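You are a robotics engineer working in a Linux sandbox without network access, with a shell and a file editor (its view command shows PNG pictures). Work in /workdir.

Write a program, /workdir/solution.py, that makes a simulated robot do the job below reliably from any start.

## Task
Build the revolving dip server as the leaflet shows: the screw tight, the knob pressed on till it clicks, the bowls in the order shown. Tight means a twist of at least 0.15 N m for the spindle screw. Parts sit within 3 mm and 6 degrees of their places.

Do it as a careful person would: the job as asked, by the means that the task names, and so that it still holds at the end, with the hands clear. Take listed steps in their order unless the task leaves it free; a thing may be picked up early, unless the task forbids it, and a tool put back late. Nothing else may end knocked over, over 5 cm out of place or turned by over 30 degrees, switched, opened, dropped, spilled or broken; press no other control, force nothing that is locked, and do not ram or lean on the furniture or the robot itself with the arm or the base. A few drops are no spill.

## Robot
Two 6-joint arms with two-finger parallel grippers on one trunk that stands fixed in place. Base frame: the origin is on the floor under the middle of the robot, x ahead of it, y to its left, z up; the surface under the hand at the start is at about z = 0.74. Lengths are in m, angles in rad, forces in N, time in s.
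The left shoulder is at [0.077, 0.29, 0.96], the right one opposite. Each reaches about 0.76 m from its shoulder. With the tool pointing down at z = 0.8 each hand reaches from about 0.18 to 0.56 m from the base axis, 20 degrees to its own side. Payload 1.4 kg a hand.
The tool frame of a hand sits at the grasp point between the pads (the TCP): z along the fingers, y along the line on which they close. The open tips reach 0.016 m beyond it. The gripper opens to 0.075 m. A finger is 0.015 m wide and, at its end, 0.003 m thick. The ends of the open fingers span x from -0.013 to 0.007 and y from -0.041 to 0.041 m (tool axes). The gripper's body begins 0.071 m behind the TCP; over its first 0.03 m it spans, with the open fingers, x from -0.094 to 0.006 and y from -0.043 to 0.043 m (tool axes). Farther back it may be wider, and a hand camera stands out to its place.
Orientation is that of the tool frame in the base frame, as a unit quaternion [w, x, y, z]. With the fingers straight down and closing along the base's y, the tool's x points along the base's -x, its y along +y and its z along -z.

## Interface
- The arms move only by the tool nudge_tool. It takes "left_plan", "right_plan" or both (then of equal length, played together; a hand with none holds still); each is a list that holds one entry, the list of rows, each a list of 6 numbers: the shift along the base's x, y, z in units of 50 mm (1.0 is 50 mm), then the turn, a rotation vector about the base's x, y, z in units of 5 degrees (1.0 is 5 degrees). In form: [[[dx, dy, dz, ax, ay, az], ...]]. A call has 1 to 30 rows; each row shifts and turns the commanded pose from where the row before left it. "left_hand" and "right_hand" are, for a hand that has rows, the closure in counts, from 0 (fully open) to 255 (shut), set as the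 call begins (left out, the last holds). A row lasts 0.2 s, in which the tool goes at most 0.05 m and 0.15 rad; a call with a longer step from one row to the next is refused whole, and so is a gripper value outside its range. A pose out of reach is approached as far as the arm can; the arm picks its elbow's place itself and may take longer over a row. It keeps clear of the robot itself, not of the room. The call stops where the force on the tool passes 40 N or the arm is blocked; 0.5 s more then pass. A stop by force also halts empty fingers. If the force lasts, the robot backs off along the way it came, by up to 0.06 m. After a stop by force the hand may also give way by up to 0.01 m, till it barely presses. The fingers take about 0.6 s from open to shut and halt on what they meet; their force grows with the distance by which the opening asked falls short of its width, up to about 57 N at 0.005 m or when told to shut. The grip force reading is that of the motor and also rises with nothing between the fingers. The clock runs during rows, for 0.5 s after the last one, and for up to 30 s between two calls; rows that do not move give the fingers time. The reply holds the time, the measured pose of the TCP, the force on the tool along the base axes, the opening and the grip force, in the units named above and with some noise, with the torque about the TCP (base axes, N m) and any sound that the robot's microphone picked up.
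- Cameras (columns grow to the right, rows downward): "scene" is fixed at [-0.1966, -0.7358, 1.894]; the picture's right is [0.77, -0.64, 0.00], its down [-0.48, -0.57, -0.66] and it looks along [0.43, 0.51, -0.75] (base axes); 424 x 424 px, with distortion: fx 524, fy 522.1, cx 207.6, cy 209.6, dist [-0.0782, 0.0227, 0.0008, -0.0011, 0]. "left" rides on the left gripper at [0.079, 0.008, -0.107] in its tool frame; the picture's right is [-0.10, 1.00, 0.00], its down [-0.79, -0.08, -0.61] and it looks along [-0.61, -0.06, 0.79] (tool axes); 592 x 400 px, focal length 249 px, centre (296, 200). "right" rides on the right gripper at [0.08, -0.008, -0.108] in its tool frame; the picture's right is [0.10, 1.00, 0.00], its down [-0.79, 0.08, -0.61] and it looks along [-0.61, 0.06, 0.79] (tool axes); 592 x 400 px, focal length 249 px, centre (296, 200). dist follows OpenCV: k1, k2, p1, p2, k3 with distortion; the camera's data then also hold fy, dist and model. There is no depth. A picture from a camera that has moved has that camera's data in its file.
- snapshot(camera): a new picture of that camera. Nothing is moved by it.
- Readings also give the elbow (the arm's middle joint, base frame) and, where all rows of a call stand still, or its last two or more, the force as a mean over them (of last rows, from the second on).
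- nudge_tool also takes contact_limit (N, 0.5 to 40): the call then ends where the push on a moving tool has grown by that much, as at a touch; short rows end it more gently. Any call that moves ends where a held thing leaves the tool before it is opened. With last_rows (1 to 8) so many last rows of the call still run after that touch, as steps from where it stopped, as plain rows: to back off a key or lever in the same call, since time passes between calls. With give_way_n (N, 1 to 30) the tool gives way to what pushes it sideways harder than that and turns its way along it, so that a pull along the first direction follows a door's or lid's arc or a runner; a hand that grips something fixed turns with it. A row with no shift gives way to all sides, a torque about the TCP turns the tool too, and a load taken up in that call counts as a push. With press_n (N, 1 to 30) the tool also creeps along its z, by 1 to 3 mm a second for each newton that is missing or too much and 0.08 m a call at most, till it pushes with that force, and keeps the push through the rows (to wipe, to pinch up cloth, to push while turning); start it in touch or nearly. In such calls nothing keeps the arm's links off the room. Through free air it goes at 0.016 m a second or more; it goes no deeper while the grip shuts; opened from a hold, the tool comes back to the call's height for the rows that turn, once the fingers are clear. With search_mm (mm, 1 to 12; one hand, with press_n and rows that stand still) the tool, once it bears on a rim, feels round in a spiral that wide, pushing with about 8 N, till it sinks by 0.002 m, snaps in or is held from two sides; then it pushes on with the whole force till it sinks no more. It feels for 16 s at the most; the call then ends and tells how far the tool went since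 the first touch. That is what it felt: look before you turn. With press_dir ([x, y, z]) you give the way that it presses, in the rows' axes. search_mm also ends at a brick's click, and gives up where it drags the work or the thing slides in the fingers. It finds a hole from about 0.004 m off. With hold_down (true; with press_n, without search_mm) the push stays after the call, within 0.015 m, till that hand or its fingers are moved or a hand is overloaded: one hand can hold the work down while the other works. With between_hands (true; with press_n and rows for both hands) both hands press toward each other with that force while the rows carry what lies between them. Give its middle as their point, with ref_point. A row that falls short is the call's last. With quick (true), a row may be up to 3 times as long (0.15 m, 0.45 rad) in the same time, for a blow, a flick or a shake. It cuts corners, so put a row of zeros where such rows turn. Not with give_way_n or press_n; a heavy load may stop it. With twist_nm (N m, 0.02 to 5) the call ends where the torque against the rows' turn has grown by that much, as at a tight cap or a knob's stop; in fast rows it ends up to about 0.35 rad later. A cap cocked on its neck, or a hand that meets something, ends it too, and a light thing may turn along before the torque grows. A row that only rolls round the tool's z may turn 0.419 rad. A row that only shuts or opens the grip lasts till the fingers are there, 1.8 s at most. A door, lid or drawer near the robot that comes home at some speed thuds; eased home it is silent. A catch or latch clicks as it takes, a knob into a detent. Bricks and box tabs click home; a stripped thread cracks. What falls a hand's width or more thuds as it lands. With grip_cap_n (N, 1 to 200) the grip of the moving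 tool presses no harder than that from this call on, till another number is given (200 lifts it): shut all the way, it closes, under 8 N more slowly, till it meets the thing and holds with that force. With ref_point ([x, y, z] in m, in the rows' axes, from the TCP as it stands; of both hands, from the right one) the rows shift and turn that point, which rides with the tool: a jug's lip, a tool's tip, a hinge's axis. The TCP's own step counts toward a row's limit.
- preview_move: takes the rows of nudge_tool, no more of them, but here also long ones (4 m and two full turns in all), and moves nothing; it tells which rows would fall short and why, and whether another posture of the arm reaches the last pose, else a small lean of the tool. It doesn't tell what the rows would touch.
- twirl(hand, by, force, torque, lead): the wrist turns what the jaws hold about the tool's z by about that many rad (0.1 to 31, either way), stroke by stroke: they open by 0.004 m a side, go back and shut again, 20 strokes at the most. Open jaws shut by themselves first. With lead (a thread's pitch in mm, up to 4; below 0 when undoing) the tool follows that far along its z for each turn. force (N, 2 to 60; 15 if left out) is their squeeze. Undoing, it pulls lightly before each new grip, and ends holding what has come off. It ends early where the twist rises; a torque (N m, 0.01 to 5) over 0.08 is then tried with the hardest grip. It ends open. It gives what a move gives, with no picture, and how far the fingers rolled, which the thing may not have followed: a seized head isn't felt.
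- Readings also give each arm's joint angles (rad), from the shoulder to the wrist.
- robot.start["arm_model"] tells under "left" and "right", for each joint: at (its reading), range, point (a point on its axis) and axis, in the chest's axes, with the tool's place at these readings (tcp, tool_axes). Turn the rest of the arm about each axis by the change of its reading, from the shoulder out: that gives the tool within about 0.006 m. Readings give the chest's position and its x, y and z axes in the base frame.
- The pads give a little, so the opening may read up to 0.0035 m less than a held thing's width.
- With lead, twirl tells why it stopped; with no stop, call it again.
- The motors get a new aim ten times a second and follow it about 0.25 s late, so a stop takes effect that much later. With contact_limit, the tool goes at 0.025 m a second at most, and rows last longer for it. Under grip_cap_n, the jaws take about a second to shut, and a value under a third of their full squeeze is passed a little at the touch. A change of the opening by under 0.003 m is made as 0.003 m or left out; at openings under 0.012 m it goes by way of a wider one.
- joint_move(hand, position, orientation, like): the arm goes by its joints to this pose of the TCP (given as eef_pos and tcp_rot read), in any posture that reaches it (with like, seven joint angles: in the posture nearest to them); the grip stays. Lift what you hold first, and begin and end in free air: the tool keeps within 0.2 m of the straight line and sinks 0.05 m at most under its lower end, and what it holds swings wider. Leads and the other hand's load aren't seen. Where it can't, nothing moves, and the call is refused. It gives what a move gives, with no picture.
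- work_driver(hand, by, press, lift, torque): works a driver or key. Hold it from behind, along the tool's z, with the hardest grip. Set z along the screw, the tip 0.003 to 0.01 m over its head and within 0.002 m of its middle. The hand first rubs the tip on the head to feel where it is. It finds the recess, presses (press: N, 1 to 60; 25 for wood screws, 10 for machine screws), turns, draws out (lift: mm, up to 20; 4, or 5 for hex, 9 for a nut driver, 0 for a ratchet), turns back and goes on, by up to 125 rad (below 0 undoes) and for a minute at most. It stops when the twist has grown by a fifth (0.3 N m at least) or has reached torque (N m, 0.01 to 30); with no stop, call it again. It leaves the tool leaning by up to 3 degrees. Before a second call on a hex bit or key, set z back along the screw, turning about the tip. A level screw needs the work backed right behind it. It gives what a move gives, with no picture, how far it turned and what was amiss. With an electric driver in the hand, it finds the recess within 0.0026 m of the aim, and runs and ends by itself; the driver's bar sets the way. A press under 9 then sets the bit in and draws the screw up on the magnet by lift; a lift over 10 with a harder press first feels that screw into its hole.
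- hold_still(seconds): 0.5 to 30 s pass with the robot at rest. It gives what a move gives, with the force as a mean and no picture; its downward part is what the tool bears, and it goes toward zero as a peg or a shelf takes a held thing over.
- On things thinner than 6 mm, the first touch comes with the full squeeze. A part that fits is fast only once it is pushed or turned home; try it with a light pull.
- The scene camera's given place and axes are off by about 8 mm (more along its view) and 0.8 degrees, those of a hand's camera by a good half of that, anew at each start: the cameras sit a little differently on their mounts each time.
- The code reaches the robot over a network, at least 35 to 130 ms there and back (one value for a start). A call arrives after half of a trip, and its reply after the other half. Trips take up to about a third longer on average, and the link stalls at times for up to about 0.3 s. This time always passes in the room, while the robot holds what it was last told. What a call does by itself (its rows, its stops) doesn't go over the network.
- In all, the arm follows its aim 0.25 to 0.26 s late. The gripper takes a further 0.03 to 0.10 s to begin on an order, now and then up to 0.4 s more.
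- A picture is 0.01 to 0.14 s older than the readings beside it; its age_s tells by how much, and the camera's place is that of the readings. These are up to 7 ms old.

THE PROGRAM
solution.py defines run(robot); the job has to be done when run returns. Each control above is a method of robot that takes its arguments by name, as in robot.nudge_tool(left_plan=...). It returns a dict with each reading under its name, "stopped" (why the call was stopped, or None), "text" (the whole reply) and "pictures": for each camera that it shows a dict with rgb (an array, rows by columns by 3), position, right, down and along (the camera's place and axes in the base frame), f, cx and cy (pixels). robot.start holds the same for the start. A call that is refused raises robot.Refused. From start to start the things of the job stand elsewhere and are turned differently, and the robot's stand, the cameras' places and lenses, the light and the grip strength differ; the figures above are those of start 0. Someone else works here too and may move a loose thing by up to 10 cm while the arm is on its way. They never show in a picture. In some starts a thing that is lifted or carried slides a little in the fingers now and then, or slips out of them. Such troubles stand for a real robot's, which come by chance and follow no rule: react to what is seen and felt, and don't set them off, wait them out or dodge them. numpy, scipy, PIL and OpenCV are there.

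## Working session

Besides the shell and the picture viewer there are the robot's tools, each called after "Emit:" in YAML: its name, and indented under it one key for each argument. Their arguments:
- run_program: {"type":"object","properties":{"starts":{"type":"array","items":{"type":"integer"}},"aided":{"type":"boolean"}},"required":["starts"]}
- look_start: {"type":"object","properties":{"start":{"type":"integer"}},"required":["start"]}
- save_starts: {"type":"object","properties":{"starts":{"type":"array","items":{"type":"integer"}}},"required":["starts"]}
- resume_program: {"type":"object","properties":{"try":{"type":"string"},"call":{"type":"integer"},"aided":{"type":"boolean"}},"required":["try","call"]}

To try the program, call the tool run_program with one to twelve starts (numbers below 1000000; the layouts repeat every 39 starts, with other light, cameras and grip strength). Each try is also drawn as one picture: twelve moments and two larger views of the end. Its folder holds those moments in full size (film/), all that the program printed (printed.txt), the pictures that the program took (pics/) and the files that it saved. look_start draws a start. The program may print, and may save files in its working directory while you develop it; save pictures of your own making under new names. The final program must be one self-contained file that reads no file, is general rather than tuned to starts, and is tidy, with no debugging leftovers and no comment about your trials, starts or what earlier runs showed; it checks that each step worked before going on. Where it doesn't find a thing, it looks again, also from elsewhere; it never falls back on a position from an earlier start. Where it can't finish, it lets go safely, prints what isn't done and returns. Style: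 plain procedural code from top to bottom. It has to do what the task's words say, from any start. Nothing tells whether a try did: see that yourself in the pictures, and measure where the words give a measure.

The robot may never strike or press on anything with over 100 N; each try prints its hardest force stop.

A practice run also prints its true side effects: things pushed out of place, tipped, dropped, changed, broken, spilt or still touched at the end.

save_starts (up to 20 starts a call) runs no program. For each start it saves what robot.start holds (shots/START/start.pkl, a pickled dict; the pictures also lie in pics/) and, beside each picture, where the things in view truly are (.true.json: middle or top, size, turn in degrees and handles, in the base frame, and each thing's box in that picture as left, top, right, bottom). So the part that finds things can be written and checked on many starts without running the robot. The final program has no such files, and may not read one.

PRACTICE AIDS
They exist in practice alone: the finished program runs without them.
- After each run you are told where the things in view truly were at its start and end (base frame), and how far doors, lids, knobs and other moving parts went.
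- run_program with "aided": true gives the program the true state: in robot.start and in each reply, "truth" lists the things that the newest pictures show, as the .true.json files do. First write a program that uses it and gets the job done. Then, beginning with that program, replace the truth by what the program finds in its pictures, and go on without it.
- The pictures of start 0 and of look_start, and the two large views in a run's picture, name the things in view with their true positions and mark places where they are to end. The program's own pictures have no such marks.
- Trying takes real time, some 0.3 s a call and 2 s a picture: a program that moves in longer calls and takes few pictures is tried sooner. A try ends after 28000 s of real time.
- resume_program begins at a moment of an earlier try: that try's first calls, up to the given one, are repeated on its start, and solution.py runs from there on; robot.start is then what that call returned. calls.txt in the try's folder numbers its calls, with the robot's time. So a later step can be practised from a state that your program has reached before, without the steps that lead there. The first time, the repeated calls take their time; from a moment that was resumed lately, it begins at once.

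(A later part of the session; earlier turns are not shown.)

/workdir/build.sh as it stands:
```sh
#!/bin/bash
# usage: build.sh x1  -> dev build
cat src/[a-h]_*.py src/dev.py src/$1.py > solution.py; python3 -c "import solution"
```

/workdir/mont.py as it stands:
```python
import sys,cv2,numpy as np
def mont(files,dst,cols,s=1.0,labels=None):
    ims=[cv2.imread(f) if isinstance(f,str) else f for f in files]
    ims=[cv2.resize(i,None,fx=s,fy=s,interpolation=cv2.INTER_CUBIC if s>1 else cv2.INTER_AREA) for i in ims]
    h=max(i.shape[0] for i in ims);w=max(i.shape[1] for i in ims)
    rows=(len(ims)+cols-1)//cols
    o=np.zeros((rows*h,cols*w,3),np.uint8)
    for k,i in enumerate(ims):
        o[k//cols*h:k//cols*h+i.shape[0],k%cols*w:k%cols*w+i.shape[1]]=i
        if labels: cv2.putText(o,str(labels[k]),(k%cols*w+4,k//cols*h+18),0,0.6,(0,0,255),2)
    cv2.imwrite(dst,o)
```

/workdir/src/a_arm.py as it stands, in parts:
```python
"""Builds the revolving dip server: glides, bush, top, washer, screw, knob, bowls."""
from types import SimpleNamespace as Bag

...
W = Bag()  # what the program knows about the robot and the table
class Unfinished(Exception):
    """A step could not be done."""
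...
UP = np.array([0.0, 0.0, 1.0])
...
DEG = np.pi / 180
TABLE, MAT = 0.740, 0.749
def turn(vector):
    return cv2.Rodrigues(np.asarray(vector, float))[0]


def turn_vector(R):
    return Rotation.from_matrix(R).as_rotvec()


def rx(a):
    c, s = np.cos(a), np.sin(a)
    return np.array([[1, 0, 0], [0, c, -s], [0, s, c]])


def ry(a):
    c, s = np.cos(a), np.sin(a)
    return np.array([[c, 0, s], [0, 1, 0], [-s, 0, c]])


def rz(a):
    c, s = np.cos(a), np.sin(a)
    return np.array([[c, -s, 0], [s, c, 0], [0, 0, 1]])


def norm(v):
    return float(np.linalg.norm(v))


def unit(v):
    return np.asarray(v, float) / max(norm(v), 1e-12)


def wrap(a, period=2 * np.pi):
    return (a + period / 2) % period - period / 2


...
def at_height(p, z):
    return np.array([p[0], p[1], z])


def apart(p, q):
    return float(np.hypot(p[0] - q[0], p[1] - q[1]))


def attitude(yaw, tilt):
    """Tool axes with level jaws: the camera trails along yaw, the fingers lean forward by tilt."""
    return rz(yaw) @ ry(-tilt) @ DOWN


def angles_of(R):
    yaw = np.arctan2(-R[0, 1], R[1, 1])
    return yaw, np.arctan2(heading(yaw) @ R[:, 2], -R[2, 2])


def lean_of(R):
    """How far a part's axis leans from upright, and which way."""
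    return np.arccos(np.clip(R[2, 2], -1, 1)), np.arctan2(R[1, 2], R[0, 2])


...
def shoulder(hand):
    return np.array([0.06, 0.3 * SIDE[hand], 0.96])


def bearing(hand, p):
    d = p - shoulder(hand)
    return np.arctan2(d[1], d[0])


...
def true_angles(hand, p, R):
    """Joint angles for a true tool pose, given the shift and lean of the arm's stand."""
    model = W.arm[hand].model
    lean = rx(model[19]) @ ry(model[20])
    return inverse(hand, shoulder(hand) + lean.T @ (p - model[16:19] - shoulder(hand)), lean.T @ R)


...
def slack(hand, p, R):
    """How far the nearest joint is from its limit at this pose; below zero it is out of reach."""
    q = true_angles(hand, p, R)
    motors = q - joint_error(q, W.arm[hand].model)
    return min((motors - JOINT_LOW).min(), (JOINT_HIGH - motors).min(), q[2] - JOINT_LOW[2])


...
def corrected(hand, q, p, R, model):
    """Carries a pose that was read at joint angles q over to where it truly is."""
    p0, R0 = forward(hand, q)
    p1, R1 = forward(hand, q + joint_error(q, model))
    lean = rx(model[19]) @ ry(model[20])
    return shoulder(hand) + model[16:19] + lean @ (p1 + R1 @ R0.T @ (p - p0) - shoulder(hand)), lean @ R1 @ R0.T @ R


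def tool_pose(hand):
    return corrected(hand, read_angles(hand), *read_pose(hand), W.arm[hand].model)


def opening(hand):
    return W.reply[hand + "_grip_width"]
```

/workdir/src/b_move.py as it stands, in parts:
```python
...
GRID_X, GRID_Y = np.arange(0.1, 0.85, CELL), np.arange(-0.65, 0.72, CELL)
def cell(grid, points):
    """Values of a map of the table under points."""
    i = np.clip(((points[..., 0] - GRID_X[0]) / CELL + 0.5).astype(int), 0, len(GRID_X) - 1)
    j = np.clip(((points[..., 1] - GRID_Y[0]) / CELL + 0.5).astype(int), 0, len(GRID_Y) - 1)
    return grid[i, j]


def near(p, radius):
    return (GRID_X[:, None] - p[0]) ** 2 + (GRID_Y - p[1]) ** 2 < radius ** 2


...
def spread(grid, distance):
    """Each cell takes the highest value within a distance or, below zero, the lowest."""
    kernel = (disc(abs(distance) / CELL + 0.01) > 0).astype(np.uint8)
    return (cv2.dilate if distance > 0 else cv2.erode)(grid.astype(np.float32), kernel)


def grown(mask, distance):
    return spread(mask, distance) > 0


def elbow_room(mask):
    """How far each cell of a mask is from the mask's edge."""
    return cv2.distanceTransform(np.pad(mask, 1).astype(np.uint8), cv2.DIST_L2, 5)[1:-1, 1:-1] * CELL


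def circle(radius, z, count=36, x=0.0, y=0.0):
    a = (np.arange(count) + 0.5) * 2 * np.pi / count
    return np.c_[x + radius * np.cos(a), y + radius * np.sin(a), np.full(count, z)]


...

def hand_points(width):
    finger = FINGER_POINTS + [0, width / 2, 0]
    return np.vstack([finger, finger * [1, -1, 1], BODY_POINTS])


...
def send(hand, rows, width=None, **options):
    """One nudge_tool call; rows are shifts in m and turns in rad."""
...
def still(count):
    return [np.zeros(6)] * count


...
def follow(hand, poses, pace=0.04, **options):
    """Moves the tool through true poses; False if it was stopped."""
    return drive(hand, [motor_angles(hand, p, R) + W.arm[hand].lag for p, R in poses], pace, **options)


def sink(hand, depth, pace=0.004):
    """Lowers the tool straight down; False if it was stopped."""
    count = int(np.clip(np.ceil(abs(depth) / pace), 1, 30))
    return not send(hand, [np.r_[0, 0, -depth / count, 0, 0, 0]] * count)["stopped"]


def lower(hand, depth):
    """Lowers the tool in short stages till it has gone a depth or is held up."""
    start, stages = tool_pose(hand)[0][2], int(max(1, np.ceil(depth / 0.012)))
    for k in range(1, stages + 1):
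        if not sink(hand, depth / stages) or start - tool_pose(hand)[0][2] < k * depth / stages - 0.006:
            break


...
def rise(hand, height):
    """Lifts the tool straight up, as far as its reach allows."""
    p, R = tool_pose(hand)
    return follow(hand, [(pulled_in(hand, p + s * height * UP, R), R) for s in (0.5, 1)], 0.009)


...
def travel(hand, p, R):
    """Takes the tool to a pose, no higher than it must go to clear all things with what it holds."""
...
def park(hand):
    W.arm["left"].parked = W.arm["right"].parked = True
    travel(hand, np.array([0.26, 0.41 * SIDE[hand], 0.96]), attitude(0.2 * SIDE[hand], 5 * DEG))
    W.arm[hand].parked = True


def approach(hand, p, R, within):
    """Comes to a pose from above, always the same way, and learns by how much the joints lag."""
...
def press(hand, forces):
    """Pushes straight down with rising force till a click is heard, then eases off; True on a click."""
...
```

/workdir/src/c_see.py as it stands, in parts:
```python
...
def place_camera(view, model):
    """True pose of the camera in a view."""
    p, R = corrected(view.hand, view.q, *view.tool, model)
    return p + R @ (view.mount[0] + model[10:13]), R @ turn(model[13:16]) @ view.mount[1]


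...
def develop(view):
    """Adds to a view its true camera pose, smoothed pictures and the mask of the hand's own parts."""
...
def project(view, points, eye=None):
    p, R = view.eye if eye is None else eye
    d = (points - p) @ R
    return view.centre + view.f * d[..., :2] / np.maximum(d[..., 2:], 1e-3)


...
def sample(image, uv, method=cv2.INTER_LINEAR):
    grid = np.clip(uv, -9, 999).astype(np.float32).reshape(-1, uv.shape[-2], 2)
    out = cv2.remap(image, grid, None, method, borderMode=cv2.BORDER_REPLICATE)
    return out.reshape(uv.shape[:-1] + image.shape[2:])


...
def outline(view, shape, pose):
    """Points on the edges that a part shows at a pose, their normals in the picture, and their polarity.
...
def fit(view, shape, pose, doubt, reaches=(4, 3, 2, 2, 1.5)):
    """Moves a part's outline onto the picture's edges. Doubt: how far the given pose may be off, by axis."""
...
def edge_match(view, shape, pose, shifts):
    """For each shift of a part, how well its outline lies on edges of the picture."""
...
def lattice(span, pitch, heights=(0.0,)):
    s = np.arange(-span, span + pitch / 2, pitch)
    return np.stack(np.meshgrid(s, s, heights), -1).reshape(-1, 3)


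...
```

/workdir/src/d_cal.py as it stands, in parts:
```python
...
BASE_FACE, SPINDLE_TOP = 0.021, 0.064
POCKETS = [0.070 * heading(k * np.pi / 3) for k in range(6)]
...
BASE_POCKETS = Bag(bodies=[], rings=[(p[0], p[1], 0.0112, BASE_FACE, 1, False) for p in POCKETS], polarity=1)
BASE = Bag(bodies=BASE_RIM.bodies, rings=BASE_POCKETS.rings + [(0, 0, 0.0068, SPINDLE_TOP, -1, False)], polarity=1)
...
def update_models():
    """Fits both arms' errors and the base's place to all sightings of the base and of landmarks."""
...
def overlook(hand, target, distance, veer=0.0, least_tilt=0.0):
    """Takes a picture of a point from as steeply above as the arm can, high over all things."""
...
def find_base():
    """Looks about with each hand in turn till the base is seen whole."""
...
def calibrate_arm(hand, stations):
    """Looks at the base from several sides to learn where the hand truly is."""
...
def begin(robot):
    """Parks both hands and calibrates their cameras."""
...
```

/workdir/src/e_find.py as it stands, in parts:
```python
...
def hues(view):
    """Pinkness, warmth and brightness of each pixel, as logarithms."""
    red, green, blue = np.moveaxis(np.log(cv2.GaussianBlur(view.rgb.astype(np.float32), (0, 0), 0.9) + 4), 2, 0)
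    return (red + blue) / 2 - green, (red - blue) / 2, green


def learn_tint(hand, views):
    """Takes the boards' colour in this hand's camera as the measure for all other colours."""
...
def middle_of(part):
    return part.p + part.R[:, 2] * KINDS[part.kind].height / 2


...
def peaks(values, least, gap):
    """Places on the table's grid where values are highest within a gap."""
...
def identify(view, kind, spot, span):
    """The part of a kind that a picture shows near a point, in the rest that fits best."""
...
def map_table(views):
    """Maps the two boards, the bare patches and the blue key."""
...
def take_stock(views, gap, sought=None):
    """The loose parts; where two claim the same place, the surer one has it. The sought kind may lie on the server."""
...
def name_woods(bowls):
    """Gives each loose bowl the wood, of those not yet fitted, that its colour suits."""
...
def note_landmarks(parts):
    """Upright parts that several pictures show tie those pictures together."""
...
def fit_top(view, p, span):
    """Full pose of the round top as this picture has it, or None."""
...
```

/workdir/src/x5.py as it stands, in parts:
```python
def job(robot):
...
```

```bash
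cd /workdir && cat > src/f_plan.py <<'E'


# ---------------------------------------------------------------- the server and what stands in the way

def seat_for(kind, offset=(0, 0), wood=None):
    return Bag(kind=kind, wood=wood, offset=at_height(offset, KINDS[kind].seat))


def place_of(seat):
    return W.base + rz(W.base_yaw) @ seat.offset


def is_fitted(kind, offset=(0, 0)):
    return any(seat.kind == kind and apart(seat.offset, offset) < 0.01 for seat in W.fitted)


def fitted_parts():
    return [Bag(kind=seat.kind, p=place_of(seat), R=np.eye(3)) for seat in W.fitted]


def server_shape():
    """The edges that the server shows as far as it is built."""
    if is_fitted("top"):
        rings = [ring for ring in TOP.rings if not is_fitted("bowl", ring[:2]) and ring[2] > 0.012 * is_fitted("washer")]
        lifted = [(x, y, radius, z + KINDS["top"].seat, sign, behind) for x, y, radius, z, sign, behind in rings]
        return Bag(bodies=[], rings=lifted, polarity=0)
    rings = [(*ring[:2], 0.0109, 0.0301, -1, False) if is_fitted("glide", ring[:2]) else ring for ring in BASE_POCKETS.rings]
    rings.append((0, 0, 0.00705, 0.0668, 1, False) if is_fitted("bush") else BASE.rings[-1])
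    return Bag(bodies=BASE.bodies, rings=rings, polarity=1)


def in_hand(hand, tool):
    """The part that a hand holds, as it stands at a pose of the tool."""
    held = W.arm[hand].held
    return Bag(kind=held.kind, wood=held.wood, p=tool[0] + tool[1] @ held.p, R=tool[1] @ held.R)


def behind(view, parts):
    """The view with all that some parts cover left out."""
    cover = np.zeros_like(view.hidden)
    for part in parts:
        uv = project(view, part.p + KINDS[part.kind].hull @ part.R.T)
        cv2.fillConvexPoly(cover, cv2.convexHull(np.round(np.clip(uv, -2000, 2000)).astype(np.int32)), 1)
    return Bag(**{**vars(view), "hidden": view.hidden | cv2.dilate(cover, np.ones((5, 5), np.uint8))})


def fit_server(view, span=0.008, swing=6):
    """Full pose of the server as this picture has it, or None; the search goes over a span and a swing in degrees."""
    shape, place = server_shape(), W.base
    covers = [part for part in fitted_parts() if part.kind in ("knob", "bowl")]
    view = behind(view, covers + ([in_hand(view.hand, view.grip)] if W.arm[view.hand].held else []))
    if span > 0.01:
        rim = Bag(bodies=shape.bodies, rings=shape.rings[:is_fitted("top")], polarity=shape.polarity)
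        shifts = lattice(span, 0.003)
        place = place + shifts[edge_match(view, rim, (place, np.eye(3)), shifts).argmax()]
    shifts, yaws = lattice(min(span, 0.008), 0.0016), W.base_yaw + np.arange(-swing, swing + 1, 1.5) * DEG
    match = np.array([edge_match(view, shape, (place, rz(a)), shifts) for a in yaws])
    i, j = np.unravel_index(match.argmax(), match.shape)
    found = fit(view, shape, (place + shifts[j], rz(yaws[i])), [0.003, 0.003, 0.003, 0.012, 0.012, 0.03])
    note('   server %.2f %d' % (found.score, found.count), ((found.p - W.base) * 1e3).round(1), turn_vector(found.R @ rz(-W.base_yaw)).round(3), (found.spread[:3] * 1e3).round(1))  #D
    if found.score < 0.5 or found.count < 50:
        return None
    W.base, W.base_yaw = at_height(found.p, TABLE), W.base_yaw + turn_vector(found.R @ rz(-W.base_yaw))[2]
    return found


def support():
    """Map of the heights at which a loose part can rest."""
    radius, face = (0.115, KINDS["top"].seat + TOP_FACE) if is_fitted("top") else (0.1, BASE_FACE)
    return np.where(near(W.base, radius), TABLE + face, W.ground)


def relief_of(part):
    """Map of a part's heights."""
    spec = KINDS[part.kind]
    if lies(part):
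        cells = sum(near(part.p + s * part.R[:, 2], spec.radius) for s in np.linspace(0.004, spec.height - 0.004, 5))
        return (cells > 0) * (middle_of(part)[2] + spec.radius)
    return np.max([near(part.p, radius) * (part.p[2] + height) for radius, height in spec.tiers], 0)


def relief(without=None):
    """Map of the heights of all solid things; what is not known counts as tall."""
    if W.ground is None:
        return np.full((len(GRID_X), len(GRID_Y)), 0.85)
    unknown = ~grown(W.region, 0.02) & (GRID_X[:, None] > W.middle[0] + 0.16)
    heights = np.maximum(np.maximum(support(), 0.847 * (W.key | unknown)), near(W.base, 0.007) * (TABLE + SPINDLE_TOP))
    for part in fitted_parts() + W.loose:
        if part is not without:
            heights = np.maximum(heights, relief_of(part))
    return heights


# ---------------------------------------------------------------- choosing hand and attitude

TILT_STEP = 5 * DEG
TILTS, YAWS = np.arange(-7, 14) * TILT_STEP, np.arange(24) * 15 * DEG
PLAY = 0.014  # how much wider than a part the jaws open


def pad(R):
    """The point between the fingertips, in tool axes, that meets a part's axis; the lowest corner is 5.5 mm under it."""
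    up = R[2]
    x, corner = 0.0005 - 0.004 * up[0], 0.0058 if up[0] < 0 else -0.0048
    return np.array([x, 0, 0.0158]) + up * (0.0055 - (x - corner) * up[0])


def grasp_point(part):
    return part.p + part.R[:, 2] * KINDS[part.kind].grip[int(lies(part))]


def weigh_obstacles(without=None):
    """Readies the maps against which attitudes are judged, each with the cost of reaching into it."""
    solid = relief(without)
    rough = np.maximum(solid, 0.76 * (W.clutter & ~(near(middle_of(without), 0.02) if without else False)))
    W.obstacles = [(spread(solid, 0.0025), np.inf), (spread(rough, 0.0025), 15), (spread(rough, 0.0075), 5),
                   (spread(rough, 0.0125), 1.5)]
    W.costs = {}


def stance_cost(hand, point, width, yaw, tilt):
    """How awkward it is to have the fingertips at a point in this attitude."""
    veer, R = wrap(yaw - bearing(hand, point)), attitude(yaw, tilt)
    if abs(veer) > 106 * DEG:
        return np.inf
    p = point - R @ pad(R)
    body = p + hand_points(width + PLAY) @ R.T
    crowding = sum(cost for heights, cost in W.obstacles if (cell(heights, body) > body[:, 2]).any())
    if crowding == np.inf or body[:, 0].min() < 0.1:
        return np.inf
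    room = min(slack(hand, p, R), slack(hand, p + 0.035 * UP, R))
    stretch = max(0, 0.95 - true_angles(hand, p + 0.02 * UP, R)[2])
    return np.inf if room < 0 else ((tilt / (20 * DEG)) ** 2 + (veer / (70 * DEG)) ** 2 + (stretch / 0.1) ** 2
                                    + (max(0, 0.12 - room) / 0.05) ** 2 + crowding)


def stances(hand, point, width, yaws=YAWS):
    """For each of the tilts, the least cost of a stance at a point and the yaw that has it."""
    keys = [(hand, tuple(point.round(4)), round(yaw / DEG) % 360) for yaw in yaws]
    for key, yaw in zip(keys, yaws):
        if key not in W.costs:
            W.costs[key] = [stance_cost(hand, point, width, yaw, tilt) for tilt in TILTS]
    table = np.array([W.costs[key] for key in keys])
    return table.min(0), np.asarray(yaws)[table.argmin(0)]


def flipped(part):
    return Bag(**{**vars(part), "p": part.p + part.R[:, 2] * KINDS[part.kind].height, "R": part.R @ rx(np.pi)})


def grasps(hand, part):
    """The ways to take a part: costs and yaws by tilt, and the steps of tilt that then set it upright."""
    if not lies(part):
        return [(part, *stances(hand, grasp_point(part), KINDS[part.kind].width), 0)]
    return [(end, *stances(hand, grasp_point(end), KINDS[part.kind].width, [lean_of(end.R)[1] + yaw]),
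             sign * int(round(lean_of(end.R)[0] / TILT_STEP)))
            for end in [part] + [flipped(part)] * (part.kind == "bush") for yaw, sign in ((0, 1), (np.pi, -1))]


def free_spots(part):
    """Bare places near the server with room to put a part down."""
    spec = KINDS[part.kind]
    free = W.bare & (relief(part) < W.ground + 0.001) & (spread(W.ground, 0.003) == spread(W.ground, -0.003))
    room = elbow_room(free) - max(spec.radius, 0.8 * spec.height * lies(part))
    reach = np.min([abs(np.hypot(GRID_X[:, None] - shoulder(hand)[0], GRID_Y - shoulder(hand)[1]) - 0.38) for hand in SIDE], 0)
    worth = 1 + np.minimum(room, 0.04) - 0.1 * np.hypot(GRID_X[:, None] - W.base[0], GRID_Y - W.base[1])
    return [at_height(spot, cell(W.ground, spot)) for spot in peaks(worth * (room > 0.012) * (reach < 0.15), 0, 0.06)]


def plan(part, seat, spots=(), relay=True):
    """The first move of the cheapest way from a part to its seat: straight there, or by way of one of the spots."""
    spec, best = KINDS[part.kind], Bag(cost=np.inf)
    standing = [Bag(kind=part.kind, p=spot, R=np.eye(3)) for spot in spots if spec.topple >= 0]
    lying = [Bag(kind=part.kind, p=at_height(spot - spec.grip[1] * R[:, 2], spot[2] + spec.rests[1][1]), R=R)
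             for spot in spots if relay and lies(part) for R in (rz(yaw) @ ry(spec.rests[1][0] * DEG) for yaw in YAWS)]
    onward = [plan(goal, seat).cost for goal in standing]
    onward += [min(plan(goal, seat, [at_height(grasp_point(goal), goal.p[2] - spec.rests[1][1])], False).cost, 90)
               for goal in lying]
    for hand in SIDE:
        for end, costs, yaws, steps in grasps(hand, part):
            height, options = spec.grip[int(lies(part))] * UP, []
            if not np.isfinite(costs).any():
                continue
            options.append((None, 0, steps, stances(hand, place_of(seat) + height, spec.width)))
            for goal, rest in zip(standing + lying, onward):
                if lies(goal):
                    yaw = lean_of(goal.R)[1] + np.pi * (steps < 0)
                    options.append((goal, rest + 6, 0, stances(hand, grasp_point(goal), spec.width, [yaw])))
                    continue
                for short in range(1 + spec.topple // 5 * (steps != 0)):
                    options.append((goal, rest + 6 + 8 * (5 * short / max(spec.topple, 1)) ** 2,
                                    steps - short * np.sign(steps), stances(hand, goal.p + height, spec.width)))
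            for goal, extra, change, (put_costs, put_yaws) in options:
                total = costs + np.pad(put_costs, len(TILTS), constant_values=np.inf)[len(TILTS) + change:][:len(TILTS)]
                i = total.argmin()
                if total[i] + extra < best.cost:
                    best = Bag(cost=total[i] + extra, hand=hand, part=end, take=attitude(yaws[i], TILTS[i]), goal=goal,
                               put=attitude(put_yaws[i + change], TILTS[i + change]))
    return best


def best_move(parts, seat):
    """Chooses among parts that would do for a seat, and how to move the chosen one; None if there is no way."""
    moves = []
    for by_spots in (False, True):
        for part in parts if min([move.cost for move in moves] + [np.inf]) > 17 else []:
            weigh_obstacles(part)
            moves.append(Bag(loose=part, **vars(plan(part, seat, free_spots(part) if by_spots else ()))))
    best = min(moves, key=lambda move: move.cost)
    return best if best.cost < np.inf else None
E
python3 - <<'E'
s=open('/workdir/src/b_move.py').read()
s=s.replace('''def hand_points(width):
    finger''','''@lru_cache(64)
def hand_points(width):
    finger''')
open('/workdir/src/b_move.py','w').write(s)
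s=open('/workdir/src/a_arm.py').read()
s=s.replace('from types import','from functools import lru_cache\nfrom types import')
open('/workdir/src/a_arm.py','w').write(s)
E
cat > src/g_act.py <<'E'


# ---------------------------------------------------------------- taking a part and putting it in

# where a part is tried next, in mm along and across the camera's view, if it has not gone in
RETRIES = [(0, 0), (0, 0), (1.5, 0), (-1.5, 0), (0, 1.5), (0, -1.5), (3, 0), (-3, 0)]


def find_server(hand):
    """Looks for the server from above, over a wide span."""
    for distance, veer in ((0.3, 0), (0.36, 40), (0.36, -40), (0.26, 0)):
        view = overlook(hand, W.base + 0.03 * UP, distance, veer * DEG + (0.5 * SIDE[hand] if holds(hand, "top") else 0))
        if view and (fit_server(view) or fit_server(view, 0.12, 30 + 6 * is_fitted("top"))):
            return
    raise Unfinished("the server was lost from sight")


def holds(hand, kind):
    return bool(W.arm[hand].held) and W.arm[hand].held.kind == kind


def refind(view, part):
    """A closer fit of a loose part, the same way round as before, or None if it isn't there."""
    if part.kind == "top":
        return fit_top(view, part.p, 0.012)
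    found = identify(view, part.kind, middle_of(part), 0.011)
    note('   refind %.2f %d' % (found.merit, found.count), ((middle_of(found) - middle_of(part)) * 1e3).round(1), np.degrees(lean_of(found.R)).round())  #D
    if found.merit < 0.55 or found.count < 20:
        return None
    return flipped(found) if part.kind != "screw" and lies(found) and found.R[:, 2] @ part.R[:, 2] < 0 else found


def find_ball(part):
    """Looks along a lying glide and turns its axis, if need be, so that it points to the ball."""
    hand = min(SIDE, key=lambda hand: apart(shoulder(hand), part.p))
    veer = wrap(lean_of(part.R)[1] - bearing(hand, part.p), np.pi)
    for distance, tilt in ((0.19, 15), (0.23, 10), (0.16, 5)):
        view = overlook(hand, middle_of(part), distance, veer, tilt * DEG)
        found = refind(view, part) if view else None
        if found and lies(found):
            found = flipped(found) if (view.eye[0] - found.p) @ found.R[:, 2] < 0 else found
            light = hues(view)[2]
            ball, face = (sample(light, project(view, found.p + circle(r, z) @ found.R.T))
                          for r, z in ((0.003, 0.018), (0.0085, 0.0166)))
            note('   ball', np.percentile(ball, [10, 50, 90]) - np.median(face))  #D
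            found = found if abs(ball - np.median(face)).mean() > 0.2 else flipped(found)
            part.p, part.R, part.ball_seen = found.p, found.R, True
            return True
    return False


def fit_held(view):
    """Corrects from a picture how the part sits in the fingers; False if it can't be made out."""
    held, part = W.arm[view.hand].held, in_hand(view.hand, view.grip)
    shape, tipping = KINDS[held.kind].shape, 0.06 if held.kind in ("bush", "screw", "top") else 0.02
    shifts = lattice(0.003, 0.001, np.arange(-0.008, 0.0041, 0.001))
    match = edge_match(view, shape, (part.p, part.R), shifts) - 2 * np.linalg.norm(shifts * [2, 2, 1], axis=1)
    found = fit(view, shape, (part.p + shifts[match.argmax()], part.R), [0.0012, 0.0012, 0.003] + [tipping] * 3)
    note('   held %.2f %d' % (found.score, found.count), ((found.p - part.p) * 1e3).round(1), turn_vector(found.R @ part.R.T).round(3), (found.spread[:3] * 1e3).round(1))  #D
    if found.score < 0.45 or found.count < 15:
        return False
    held.p, held.R = view.grip[1].T @ (found.p - view.grip[0]), view.grip[1].T @ found.R
    return True


def open_jaws(hand, width):
    W.arm[hand].held = None
    send(hand, still(2), width + PLAY)


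def shut_jaws(hand, width, force):
    """Closes the fingers; True if they stop on something of this width."""
    for _ in range(2):
        if not send(hand, still(3), 0, grip_cap_n=force)["stopped"]:
            break
    return -0.005 < opening(hand) - width < 0.003


def descend(hand, p, R, clearance):
    """Brings the tool exactly over a pose, then straight down to it."""
    if approach(hand, p + clearance * UP, R, 0.0012):
        lower(hand, tool_pose(hand)[0][2] - p[2])


def pick(move):
    """Takes the part of a move; False if it wasn't as expected, and what is known of it has been corrected."""
    hand, part, R, spec = move.hand, move.part, move.take, KINDS[move.part.kind]
    clearance = relief_of(part).max() - grasp_point(part)[2] + 0.0055 + 0.004
    hover = grasp_point(part) - R @ pad(R) + (clearance + 0.012) * UP
    open_jaws(hand, spec.width)
    travel(hand, hover + 0.02 * UP, R)
    approach(hand, hover, R, 0.01)
    found = refind(look(hand), part)
    truth('refind', part.kind, found)  #D
    if found is None:
        W.loose.remove(move.loose)
        return False
    move.loose.p, move.loose.R = found.p, found.R
    swing = wrap(lean_of(found.R)[1] - lean_of(part.R)[1]) if lies(part) else 0.0
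    if lies(found) != lies(part) or abs(swing) > 12 * DEG or apart(found.p, part.p) > 0.012:
        return False
    part, R = Bag(kind=part.kind, p=found.p, R=found.R), rz(swing) @ R
    descend(hand, grasp_point(part) - R @ pad(R), R, clearance)
    taken = shut_jaws(hand, spec.width, spec.force)
    st(hand, 'shut')  #D
    if not taken:
        open_jaws(hand, spec.width)
        rise(hand, 0.03)
        return False
    p, R = tool_pose(hand)
    foot, axes = R.T @ (part.p - p), R.T @ part.R
    note('   grasp', ((foot + axes[:, 2] * spec.grip[int(lies(part))] - pad(R)) * 1e3).round(1))  #D
    axes = turn(np.cross(axes[:, 2], unit(axes[:, 2] * [1, 0, 1]))) @ axes
    W.loose.remove(move.loose)
    W.arm[hand].held = Bag(kind=part.kind, wood=move.loose.wood, p=foot * [1, 0, 1], R=axes, width=spec.width,
                           hull=spec.hull - 0.012 * UP * (part.kind == "top"))
    rise(hand, 0.04 if part.kind == "top" else 0.025)
    fit_held(look(hand))
    truth('lifted', part.kind, in_hand(hand, tool_pose(hand)))  #D
    return True


def let_go(hand):
    """Opens the fingers, and lifts them clear of the part."""
    spec = KINDS[W.arm[hand].held.kind]
    open_jaws(hand, spec.width)
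    rise(hand, spec.height - spec.grip[0] + 0.025)


def put_down(hand, goal, R):
    """Sets the held part on a free spot, where it counts as loose again."""
    held, ground = W.arm[hand].held, float(cell(W.ground, grasp_point(goal)))
    body = (held.p + KINDS[held.kind].hull @ held.R.T) @ R.T
    p = at_height(goal.p - R @ held.p, ground - body[:, 2].min() - 0.001)
    travel(hand, p + 0.04 * UP, R)
    descend(hand, p, R, 0.012)
    part = in_hand(hand, tool_pose(hand))
    let_go(hand)
    W.loose.append(Bag(kind=held.kind, wood=held.wood, p=at_height(part.p, goal.p[2]), R=goal.R, ball_seen=True))


def upright(hand, yaw):
    """The attitude at a yaw in which the held part stands upright."""
    axis = W.arm[hand].held.R[:, 2]
    return attitude(yaw, np.arctan2(-axis[0], -axis[2]))


def sight_seat(hand, seat):
    """Looks from where the hand is; the seat's place, or None if the server isn't seen."""
    view = look(hand)
    fit_held(view)
    server = fit_server(view) or fit_server(view, 0.02, 15)
    return server and Bag(p=server.p + server.R @ seat.offset)


def come_to_seat(hand, seat, yaw):
    """Carries the held part to where it sees its seat; the seat's place."""
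    spec, arm = KINDS[seat.kind], W.arm[hand]
    stand_off = rz(yaw) @ [-0.04, 0.16 * SIDE[hand], 0.035] if seat.kind == "top" else 0.025 * UP
    for _ in range(3):
        R = upright(hand, yaw)
        p = place_of(seat) + spec.entry * UP - R @ arm.held.p + stand_off
        travel(hand, p + 0.015 * UP, R)
        approach(hand, p, R, 0.005)
        seen = sight_seat(hand, seat)
        if seen:
            return seen.p
        find_server(hand)
    raise Unfinished(f"the seat of the {seat.kind} was not made out")


def insert(hand, seat, yaw):
    """Lowers the held part into its seat, trying round about if it is held up; False if it never went in."""
    spec, held, goal = KINDS[seat.kind], W.arm[hand].held, come_to_seat(hand, seat, yaw)
    if seat.kind == "top":
        R = upright(hand, yaw)
        travel(hand, goal + (spec.entry + 0.035) * UP - R @ held.p, R)
    for along, across in RETRIES:
        for _ in range(3):
            R = upright(hand, yaw)
            aim = goal + rz(yaw) @ [along / 1000, across / 1000, spec.entry + 0.005]
            approach(hand, aim - R @ held.p, R, 0.0008)
            seen = sight_seat(hand, seat)
            change, goal = (seen.p - goal, seen.p) if seen else (0, goal)
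            part = in_hand(hand, tool_pose(hand))
            truth('hover', seat.kind, part, goal)  #D
            if apart(part.p, aim + change) < (0.0016 if seat.kind == "bowl" else 0.001) and part.R[2, 2] > np.cos(3 * DEG):
                break
        lower(hand, part.p[2] - goal[2] + 0.002)
        st(hand, 'lowered')  #D
        seen = sight_seat(hand, seat)
        miss = in_hand(hand, tool_pose(hand)).p - (seen.p if seen else goal)
        truth('lowered', seat.kind, in_hand(hand, tool_pose(hand)), seen.p if seen else goal)  #D
        if miss[2] < max(0.003, min(0.55 * spec.entry, 0.007)) and norm(miss[:2]) < 0.003:
            return True
        sink(hand, -(W.arm[hand].command[0][2] * 0 + spec.entry + 0.012 - miss[2]), 0.008)
    return False


def sits(view, seat):
    """Whether a picture shows a part home in its seat."""
    server = fit_server(view) or fit_server(view, 0.02, 36 if seat.kind == "top" else 15)
    if server is None or seat.kind == "top":
        return server is not None
    p = server.p + server.R @ seat.offset
    found = fit(view, KINDS[seat.kind].shape, (p, server.R), [0.001, 0.001, 0.002, 0.03, 0.03, 0.03], (3, 2, 1.5))
    note('   sits %.2f %d' % (found.score, found.count), ((found.p - p) * 1e3).round(1), turn_vector(found.R @ server.R.T).round(3))  #D
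    return found.score > 0.45 and apart(found.p, p) < 0.003 and abs(found.p[2] - p[2]) < 0.004
E
cat > src/h_job.py <<'E'


# ---------------------------------------------------------------- the job

def look_about(hand):
    """Six pictures of the hand's half of the table."""
    targets = [W.middle + [x, y * SIDE[hand], 0] for x, y in
               ((0.2, 0.15), (0.05, 0.15), (-0.11, 0.15), (-0.11, 0.38), (0.05, 0.38), (0.2, 0.38))]
    views = [overlook(hand, target, 0.36, -bearing(hand, target)) for target in targets]
    return [view for view in views if view]


def list_parts(views, sought=None):
    """Renews the maps and the list of loose parts."""
    map_table(views)
    W.loose = take_stock(views, 0.012, sought)
    name_woods([part for part in W.loose if part.kind == "bowl"])
    known = sum(relief_of(part) for part in W.loose if part.kind != "washer") + near(W.base, 0.115)
    W.clutter = grown(grown(~W.bare & ~grown(known > 0, 0.008), -0.004), 0.004)
    note('stock', [(p.kind, p.p.round(3), 'lies' * int(lies(p))) for p in W.loose])  #D


def get_to_know(robot):
    """Calibrates both arms on the base, and finds all parts."""
    begin(robot)
    first, views = find_base(), []
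    W.middle = W.base
    for hand in sorted(SIDE, key=lambda hand: hand != first):
        calibrate_arm(hand, [(0.25, 0, 0), (0.22, 60, 0), (0.22, -60, 0), (0.24, 0, 30), (0.2, -30, 10)])
        own = look_about(hand)
        learn_tint(hand, own)
        views += own
    for landmarks in (True, False):
        for view in views:
            develop(view)
        if landmarks:
            map_table(views)
            note_landmarks(take_stock(views, 0.016))
            update_models()
    list_parts(views)


def search(kind):
    """Looks over the whole table anew."""
    hands = sorted(SIDE, key=lambda hand: W.arm[hand].parked)
    find_server(hands[0])
    list_parts([view for hand in hands for view in look_about(hand)], kind)


def out_of_reach(p):
    return np.hypot(max(0, apart(p, shoulder("left")) - 0.44), max(0, apart(p, shoulder("right")) - 0.5))


def draw_base_near():
    """Slides the base by its spindle over bare table to where both arms reach it better, if there is such a place."""
    room = elbow_room((W.bare & (W.ground < TABLE + 0.001)) | near(W.base, 0.112))
    apart_from_tall = elbow_room((relief() < 0.772) | near(W.base, 0.105))
    goals = [W.base + shift for shift in lattice(0.18, 0.005) if cell(apart_from_tall, W.base + shift) > 0.125
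             and cell(room, np.linspace(W.base, W.base + shift, 20)).min() > 0.105]
    goal = min(goals + [W.base], key=lambda p: out_of_reach(p) + 0.1 * apart(p, W.base))
    note('drag', W.base, goal, out_of_reach(W.base), out_of_reach(goal))  #D
    if out_of_reach(W.base) - out_of_reach(goal) < 0.02:
        return
    weigh_obstacles()
    point = 0.05 * UP
    cost, hand, yaw, tilt = min((sum(stance_cost(hand, p + point, 0.022, yaw, tilt) for p in (W.base, goal)), hand, yaw, tilt)
                                for hand in SIDE for yaw in YAWS for tilt in TILTS[7:])
    R = attitude(yaw, tilt)
    point -= R @ pad(R)
    if cost == np.inf:
        return
    open_jaws(hand, 0.022)
    travel(hand, W.base + point + 0.05 * UP, R)
    approach(hand, W.base + point + 0.035 * UP, R, 0.01)
    if fit_server(look(hand), 0.02):
        descend(hand, W.base + point, R, 0.025)
        if shut_jaws(hand, 0.0136, 40):
            follow(hand, [(p + point, R) for p in np.linspace(W.base, goal, 8)[1:]], 0.01)
            W.bare |= near(W.base, 0.112)
            W.base = at_height(tool_pose(hand)[0] - point, TABLE)
        open_jaws(hand, 0.022)
        rise(hand, 0.04)
    find_server(hand)


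def bring(seat):
    """One move of a part toward its seat; True if it is then home."""
    parts = [part for part in W.loose if part.kind == seat.kind and part.wood == seat.wood]
    if not parts:
        search(seat.kind)
        return False
    for part in parts:
        if part.kind == "glide" and lies(part) and not hasattr(part, "ball_seen") and not find_ball(part):
            W.loose.remove(part)
            return False
    move = best_move(parts, seat)
    if move is None:
        raise Unfinished(f"no way was found to move the {seat.kind}")
    note('move', seat.kind, move.hand, '%.1f' % move.cost, move.part.p.round(3), np.degrees([*angles_of(move.take), *angles_of(move.put)]).round(), move.goal and move.goal.p.round(3))  #D
    hand, lag = move.hand, W.arm[move.hand].lag
    if not pick(move):
        return False
    if move.goal:
        put_down(hand, move.goal, move.put)
        return False
    if not insert(hand, seat, angles_of(move.put)[0]):
        raise Unfinished(f"the {seat.kind} did not go in")
    if seat.kind == "knob" and not press(hand, range(8, 37, 4)):
        raise Unfinished("the knob did not click")
    part = in_hand(hand, tool_pose(hand))
    let_go(hand)
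    W.fitted.append(seat)
    if seat.kind == "top":
        W.arm[hand].lag, W.base_yaw = lag, np.arctan2(part.R[1, 0], part.R[0, 0])
    home = sits(look(hand), seat)
    truth('released', seat.kind, part)  #D
    if not home:
        W.fitted.pop()
    return home


def install(seat):
    """Fits a part in a seat, and starts over where it slips or doesn't sit."""
    if is_fitted(seat.kind, seat.offset): return  #D
    checkpoint(seat.kind)  #D
    for _ in range(10):
        try:
            if bring(seat):
                return
        except Slipped as slip:
            note('SLIPPED', seat.kind)  #D
            open_jaws(slip.args[0], 0.06)
            rise(slip.args[0], 0.03)
            search(seat.kind)
    raise Unfinished(f"the {seat.wood or ''} {seat.kind} could not be fitted")


def screw_pose(hand, height, veer, tilt):
    R = attitude(bearing(hand, W.base) + veer, tilt)
    return at_height(W.base, height) - R @ pad(R), R


def tighten():
    """Turns the screw down with the fingers, stroke by stroke, till it holds against their twist twice running."""
    if getattr(W, 'tight', False): return  #D
    checkpoint('tighten')  #D
    hand, spec = min(SIDE, key=lambda hand: apart(shoulder(hand), W.base)), KINDS["screw"]
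    for sweep, tilt in ((s * DEG, t * DEG) for s in (90, 75, 60, 45, 30) for t in (14, 20, 26, 32)):
        if min(slack(hand, *screw_pose(hand, 0.84, veer, tilt)) for veer in np.linspace(-sweep, sweep, 7)) > 0.04:
            break
    turned_by, stops = 0.0, 0
    open_jaws(hand, spec.width)
    while turned_by < 9 * 2 * np.pi:
        firm, height = turned_by > 4.2 * 2 * np.pi, max(0.8285 - 0.0002 * turned_by, 0.8218)
        travel(hand, *screw_pose(hand, height + 0.03, sweep, tilt))
        approach(hand, *screw_pose(hand, height + 0.016, sweep, tilt), 0.01)
        view = look(hand)
        server = fit_server(view) or fit_server(view, 0.02, 36)
        if server is None:
            find_server(hand)
            continue
        height += server.p[2] - TABLE
        descend(hand, *screw_pose(hand, height, sweep, tilt), 0.0105)
        if not shut_jaws(hand, spec.width, 200 if firm else 28):
            raise Unfinished("the screw's head was not found between the fingers")
        start = angles_of(tool_pose(hand)[1])[0] - bearing(hand, W.base)
        follow(hand, [screw_pose(hand, height, veer, tilt) for veer in np.arange(sweep, -sweep - 0.01, -7 * DEG)[1:]],
               **({"twist_nm": 0.27} if firm else {}))
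        stroke = wrap(start) - wrap(angles_of(tool_pose(hand)[1])[0] - bearing(hand, W.base))
        stops = stops + 1 if "torque" in (W.reply["stopped"] or "") else 0
        turned_by += max(stroke, 0.3)
        note('stroke', '%.0f %.2f' % (stroke / DEG, turned_by / 2 / np.pi), W.reply[hand + '_wrist_torque'], opening(hand), [(t['yaw'], t['foot_top_z']) for t in true('screw') + true('base')])  #D
        open_jaws(hand, spec.width)
        rise(hand, 0.025)
        if stops > 1 and stroke < 30 * DEG:
            W.tight = True  #D
            return
    raise Unfinished("the screw did not come tight")


def build():
    for pocket in POCKETS:
        install(seat_for("glide", pocket))
    for kind in ("bush", "top", "washer", "screw"):
        install(seat_for(kind))
    tighten()
    install(seat_for("knob"))
    for recess, wood in zip(RECESSES, WOODS):
        install(seat_for("bowl", recess, wood))


def run(robot):
    try:
        get_to_know(robot)
        draw_base_near()
        build()
        print("The dip server is built.")
    except Unfinished as trouble:
        print("Not done:", trouble)
    for hand in SIDE:
        if not W.arm[hand].parked:
            park(hand)
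E
cat > src/dev.py <<'E'


# ---- development logging
import pickle, time, traceback, zlib, base64
LOG, NOTES, VIEWS, CHECK = [], [], [], []
def note(*a):
    with np.printoptions(precision=4, suppress=True, linewidth=200):
        NOTES.append('[%d] ' % getattr(getattr(W, 'robot', 0), 'n', 0) + ' '.join(('%.4f' % x) if isinstance(x, float) else str(x) for x in a).replace('array', ''))
def extra(r): return [x for x in r['text'].split('\n') if not x.startswith(('left_','right_','t:','chest','right joints','left joints','stops so far','stopped in row'))]
class Spy:
    def __init__(s, robot): s.r = robot; s.start = robot.start; s.Refused = robot.Refused; s.n = 0; s.truth = robot.start.get('truth')
    def __getattr__(s, name):
        def call(**k):
            r = getattr(s.r, name)(**k); s.n += 1
            if r.get('truth'): s.truth = r['truth']
            LOG.append(dict(n=s.n, call=name, args=k, r={a: b for a, b in r.items() if a not in ('pictures', 'text', 'truth')}, extra=extra(r)))
            if name != 'snapshot' and (extra(r) or r['stopped']): note('!', str(r['stopped']).replace('; the commanded pose is now the measured one', ''), extra(r))
            return r
        return call
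_look = look
def look(hand):
    v = _look(hand)
    d = {k: getattr(v, k) for k in ('hand', 'q', 'tool', 'width', 'f', 'mount', 'centre')}
    held = W.arm[hand].held
    d.update(n=W.robot.n, model=W.arm[hand].model.copy(), truth=W.robot.truth, tag=traceback.extract_stack()[-2].name + '/' + traceback.extract_stack()[-3].name,
             held=held and Bag(**vars(held)), base=getattr(W, 'base', None), yaw=getattr(W, 'base_yaw', None), fitted=list(W.fitted))
    VIEWS.append(d); v.n = W.robot.n
    return v
def true(name): return [t for t in W.robot.truth or [] if name in t['name'].split()[-1]]
def truth(label, kind, part, goal=None):
    """believed against true place of a part, relative to the server if a goal is given"""
    if part is None or not true(kind): return note('  ', label, kind, 'unseen' if part else 'NONE', *([] if goal is None else ['believed', ((part.p - goal) * 1e3).round(1)]))
    c = part.p + part.R[:, 2] * KINDS[kind].height / 2
    t = min(true(kind), key=lambda t: norm(c - t['centre']))
    out = ['err', ((c - t['centre']) * 1e3).round(1), 'tilt', t['tilt'], round(lean_of(part.R)[0] / DEG), 'z', t['foot_top_z']]
    b = true('base') or true('top')
    if goal is not None and b:
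        seat = at_height(np.array(b[0]['centre']) + goal - W.base, goal[2])
        out += ['believed', ((part.p - goal) * 1e3).round(1), 'true', ((t['centre'] - part.R[:, 2] * KINDS[kind].height / 2 - seat) * 1e3).round(1)]
    note('  ', label, kind, *out)
def st(hand, label):
    note('  ', label, hand, (tool_pose(hand)[0] * 1e3).round(1), 'F', W.reply[hand + '_force'], 'w', opening(hand), 'gf', W.reply[hand + '_finger_force'])
def checkpoint(label):
    S = {k: v for k, v in vars(W).items() if k not in ('robot', 'reply', 'sightings', 'landmarks', 'costs', 'obstacles')}
    S['loose'] = [Bag(**{k: v for k, v in vars(p).items() if k not in ('seen', 'view')}) for p in W.loose]
    CHECK.append((W.robot.n, label, zlib.compress(pickle.dumps(S), 9))); note('=====', len(CHECK) - 1, label, 't=%.0f' % W.reply['t'])
def restore(robot, n, blob):
    vars(W).update(pickle.loads(zlib.decompress(base64.b64decode(blob)))); W.robot, W.reply = robot, robot.start; robot.n = n
    if 'left_eef_pos' not in W.reply: W.reply = robot.hold_still(seconds=.5)
def dev_run(robot, job):
    t0 = time.time()
    try:
        job(Spy(robot))
    except Exception:
        note(traceback.format_exc()); print(traceback.format_exc()[-500:])
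    finally:
        note('real time', time.time() - t0)
        open('notes.txt', 'w').write('\n'.join(NOTES) + '\n')
        pickle.dump(dict(log=LOG, views=VIEWS, truth0=robot.start.get('truth'), models={h: W.arm[h].model for h in SIDE}, check=CHECK,
                         tints={h: getattr(W.arm[h], 'tint', None) for h in SIDE},
                         sightings=[(v.n, p, R) for v, p, R in getattr(W, 'sightings', [])],
                         mounts={h: (W.arm[h].mount, W.arm[h].mount_weight) for h in SIDE}), open('log.pkl', 'wb'))
_run = run
E
cat > src/xf.py <<'E'
def run(robot): dev_run(robot, _run)
E
sed -i 's/W.arm\[hand\].command\[0\]\[2\] \* 0 + //' src/g_act.py
cat > off.py <<'E'
import glob,pickle,os,sys,zlib
for _f in sorted(glob.glob('/workdir/src/[a-h]_*.py'))+['/workdir/src/dev.py']: exec(compile(open(_f).read(),_f,'exec'))
from mont import mont
np.set_printoptions(precision=4,suppress=True,linewidth=190)
def load(run):
    run=glob.glob(f'/workdir/runs/{run}')[0]
    D=pickle.load(open(run+'/log.pkl','rb')); D['run']=run
    files=[f for f in sorted(glob.glob(run+'/pics/*.png'),key=lambda f:int(os.path.basename(f).split('_')[0])) if not os.path.basename(f).startswith('000')]
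    files=files[len(files)-len(D['views']):]
    for d,f in zip(D['views'],files): d['file']=f
    D['by']={d['n']:d for d in D['views']}
    W.arm={h:Bag(model=D['models'][h],mount=D['mounts'][h][0],mount_weight=D['mounts'][h][1],held=None,tint=D.get('tints',{}).get(h)) for h in SIDE}
    W.robot=Bag(n=0,truth=D['truth0']); W.fitted=[]; W.loose=[]
    return D
def state(D,i):
    vars(W).update(pickle.loads(zlib.decompress(D['check'][i][2])))
def getview(D,d,model=None):
    if isinstance(d,int):
        d=D['by'][max(n for n in D['by'] if n<=d)]
        c=[i for i,c in enumerate(D['check']) if c[0]<=d['n']]
        if c: state(D,c[-1])
        W.base,W.base_yaw,W.fitted=d['base'],d['yaw'],d['fitted']; W.arm[d['hand']].held=d['held'] and Bag(**vars(d['held'])); W.robot.truth=d['truth']
    v=Bag(**d); v.rgb=cv2.imread(d['file'])[...,::-1].copy()
    W.arm[v.hand].model=D['models'][v.hand] if model is None else model
    develop(v); return v
def draw(v,items,s=2,box=None,col=(0,255,0)):
    im=np.ascontiguousarray(v.rgb[...,::-1]); x0=y0=0
    if box is not None:
        x0,y0=max(0,int(box[0])),max(0,int(box[1])); im=im[y0:int(box[3]),x0:int(box[2])]
    im=cv2.resize(im,None,fx=s,fy=s,interpolation=cv2.INTER_CUBIC)
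    for shape,pose in items:
        P=outline(v,shape,pose)[0]
        for u in project(v,P): cv2.circle(im,tuple(np.round((u-[x0,y0]+.5)*s-.5).astype(int).tolist()),0 if s<3 else 1,col,-1)
    return im
def world(D):
    th={}
    for d in [dict(truth=D['truth0'])]+D['views']:
        for t in d['truth'] or []: th[(t['name'],tuple(np.round(t['centre'],2)))]=t
    return list(th.values())
def flush():
    print('\n'.join(NOTES)); NOTES.clear()
E
cat > det.py <<'E'
from off import *
def setup(r):
    D=load(r); D['T']=world(D); vs=D['by']
    W.sightings=[(Bag(**vs[s[0]]),s[1],s[2]) for s in D['sightings']]; W.landmarks=[]
    v,p,R=W.sightings[0]; e=place_camera(v,D['models'][v.hand]); W.base=e[0]+e[1]@p; W.base_yaw=np.arctan2(*(e[1]@R)[1::-1,0])
    update_models(); D['models']={h:W.arm[h].model for h in SIDE}; W.middle=W.base
    D['V']=V=[getview(D,d) for d in D['views'] if d['tag']=='survey']
    for h in SIDE: learn_tint(h,[v for v in D['V'] if v.hand==h])
    map_table(V); note_landmarks(take_stock(V,.016)); update_models()
    for v in V: develop(v)
    list_parts(V); return D
if __name__=='__main__':
  S={}
  for r in sorted(os.path.basename(r) for a in sys.argv[1:] for r in glob.glob('runs/'+a)):
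    D=setup(r); W.reply={'t':0}; checkpoint('x'); S[r]=CHECK[-1][2]; NOTES.clear()
    print(r,len(W.loose),[(p.wood,min([t for t in D['T'] if 'bowl' in t['name']],key=lambda t:apart(t['centre'],p.p))['name'].split()[0]==p.wood) for p in W.loose if p.kind=='bowl'])
  pickle.dump(S,open('v/stock_%s.pkl'%sys.argv[1][:3],'wb'))
E
./build.sh xf && time python3 det.py '017*'
```

```text
Traceback (most recent call last):
  File "/workdir/det.py", line 15, in <module>
    D=setup(r); W.reply={'t':0}; checkpoint('x'); S[r]=CHECK[-1][2]; NOTES.clear()
  File "/workdir/det.py", line 5, in setup
    v,p,R=W.sightings[0]; e=place_camera(v,D['models'][v.hand]); W.base=e[0]+e[1]@p; W.base_yaw=np.arctan2(*(e[1]@R)[1::-1,0])
                            ~~~~~~~~~~~~^^^^^^^^^^^^^^^^^^^^^^^
  File "/workdir/src/c_see.py", line 12, in place_camera
    p, R = corrected(view.hand, view.q, *view.tool, model)
           ~~~~~~~~~^^^^^^^^^^^^^^^^^^^^^^^^^^^^^^^^^^^^^^
  File "/workdir/src/a_arm.py", line 172, in corrected
    lean = rx(model[19]) @ ry(model[20])
              ~~~~~^^^^
IndexError: index 19 is out of bounds for axis 0 with size 16

real	0m0.499s
user	0m0.614s
sys	0m0.048s
```

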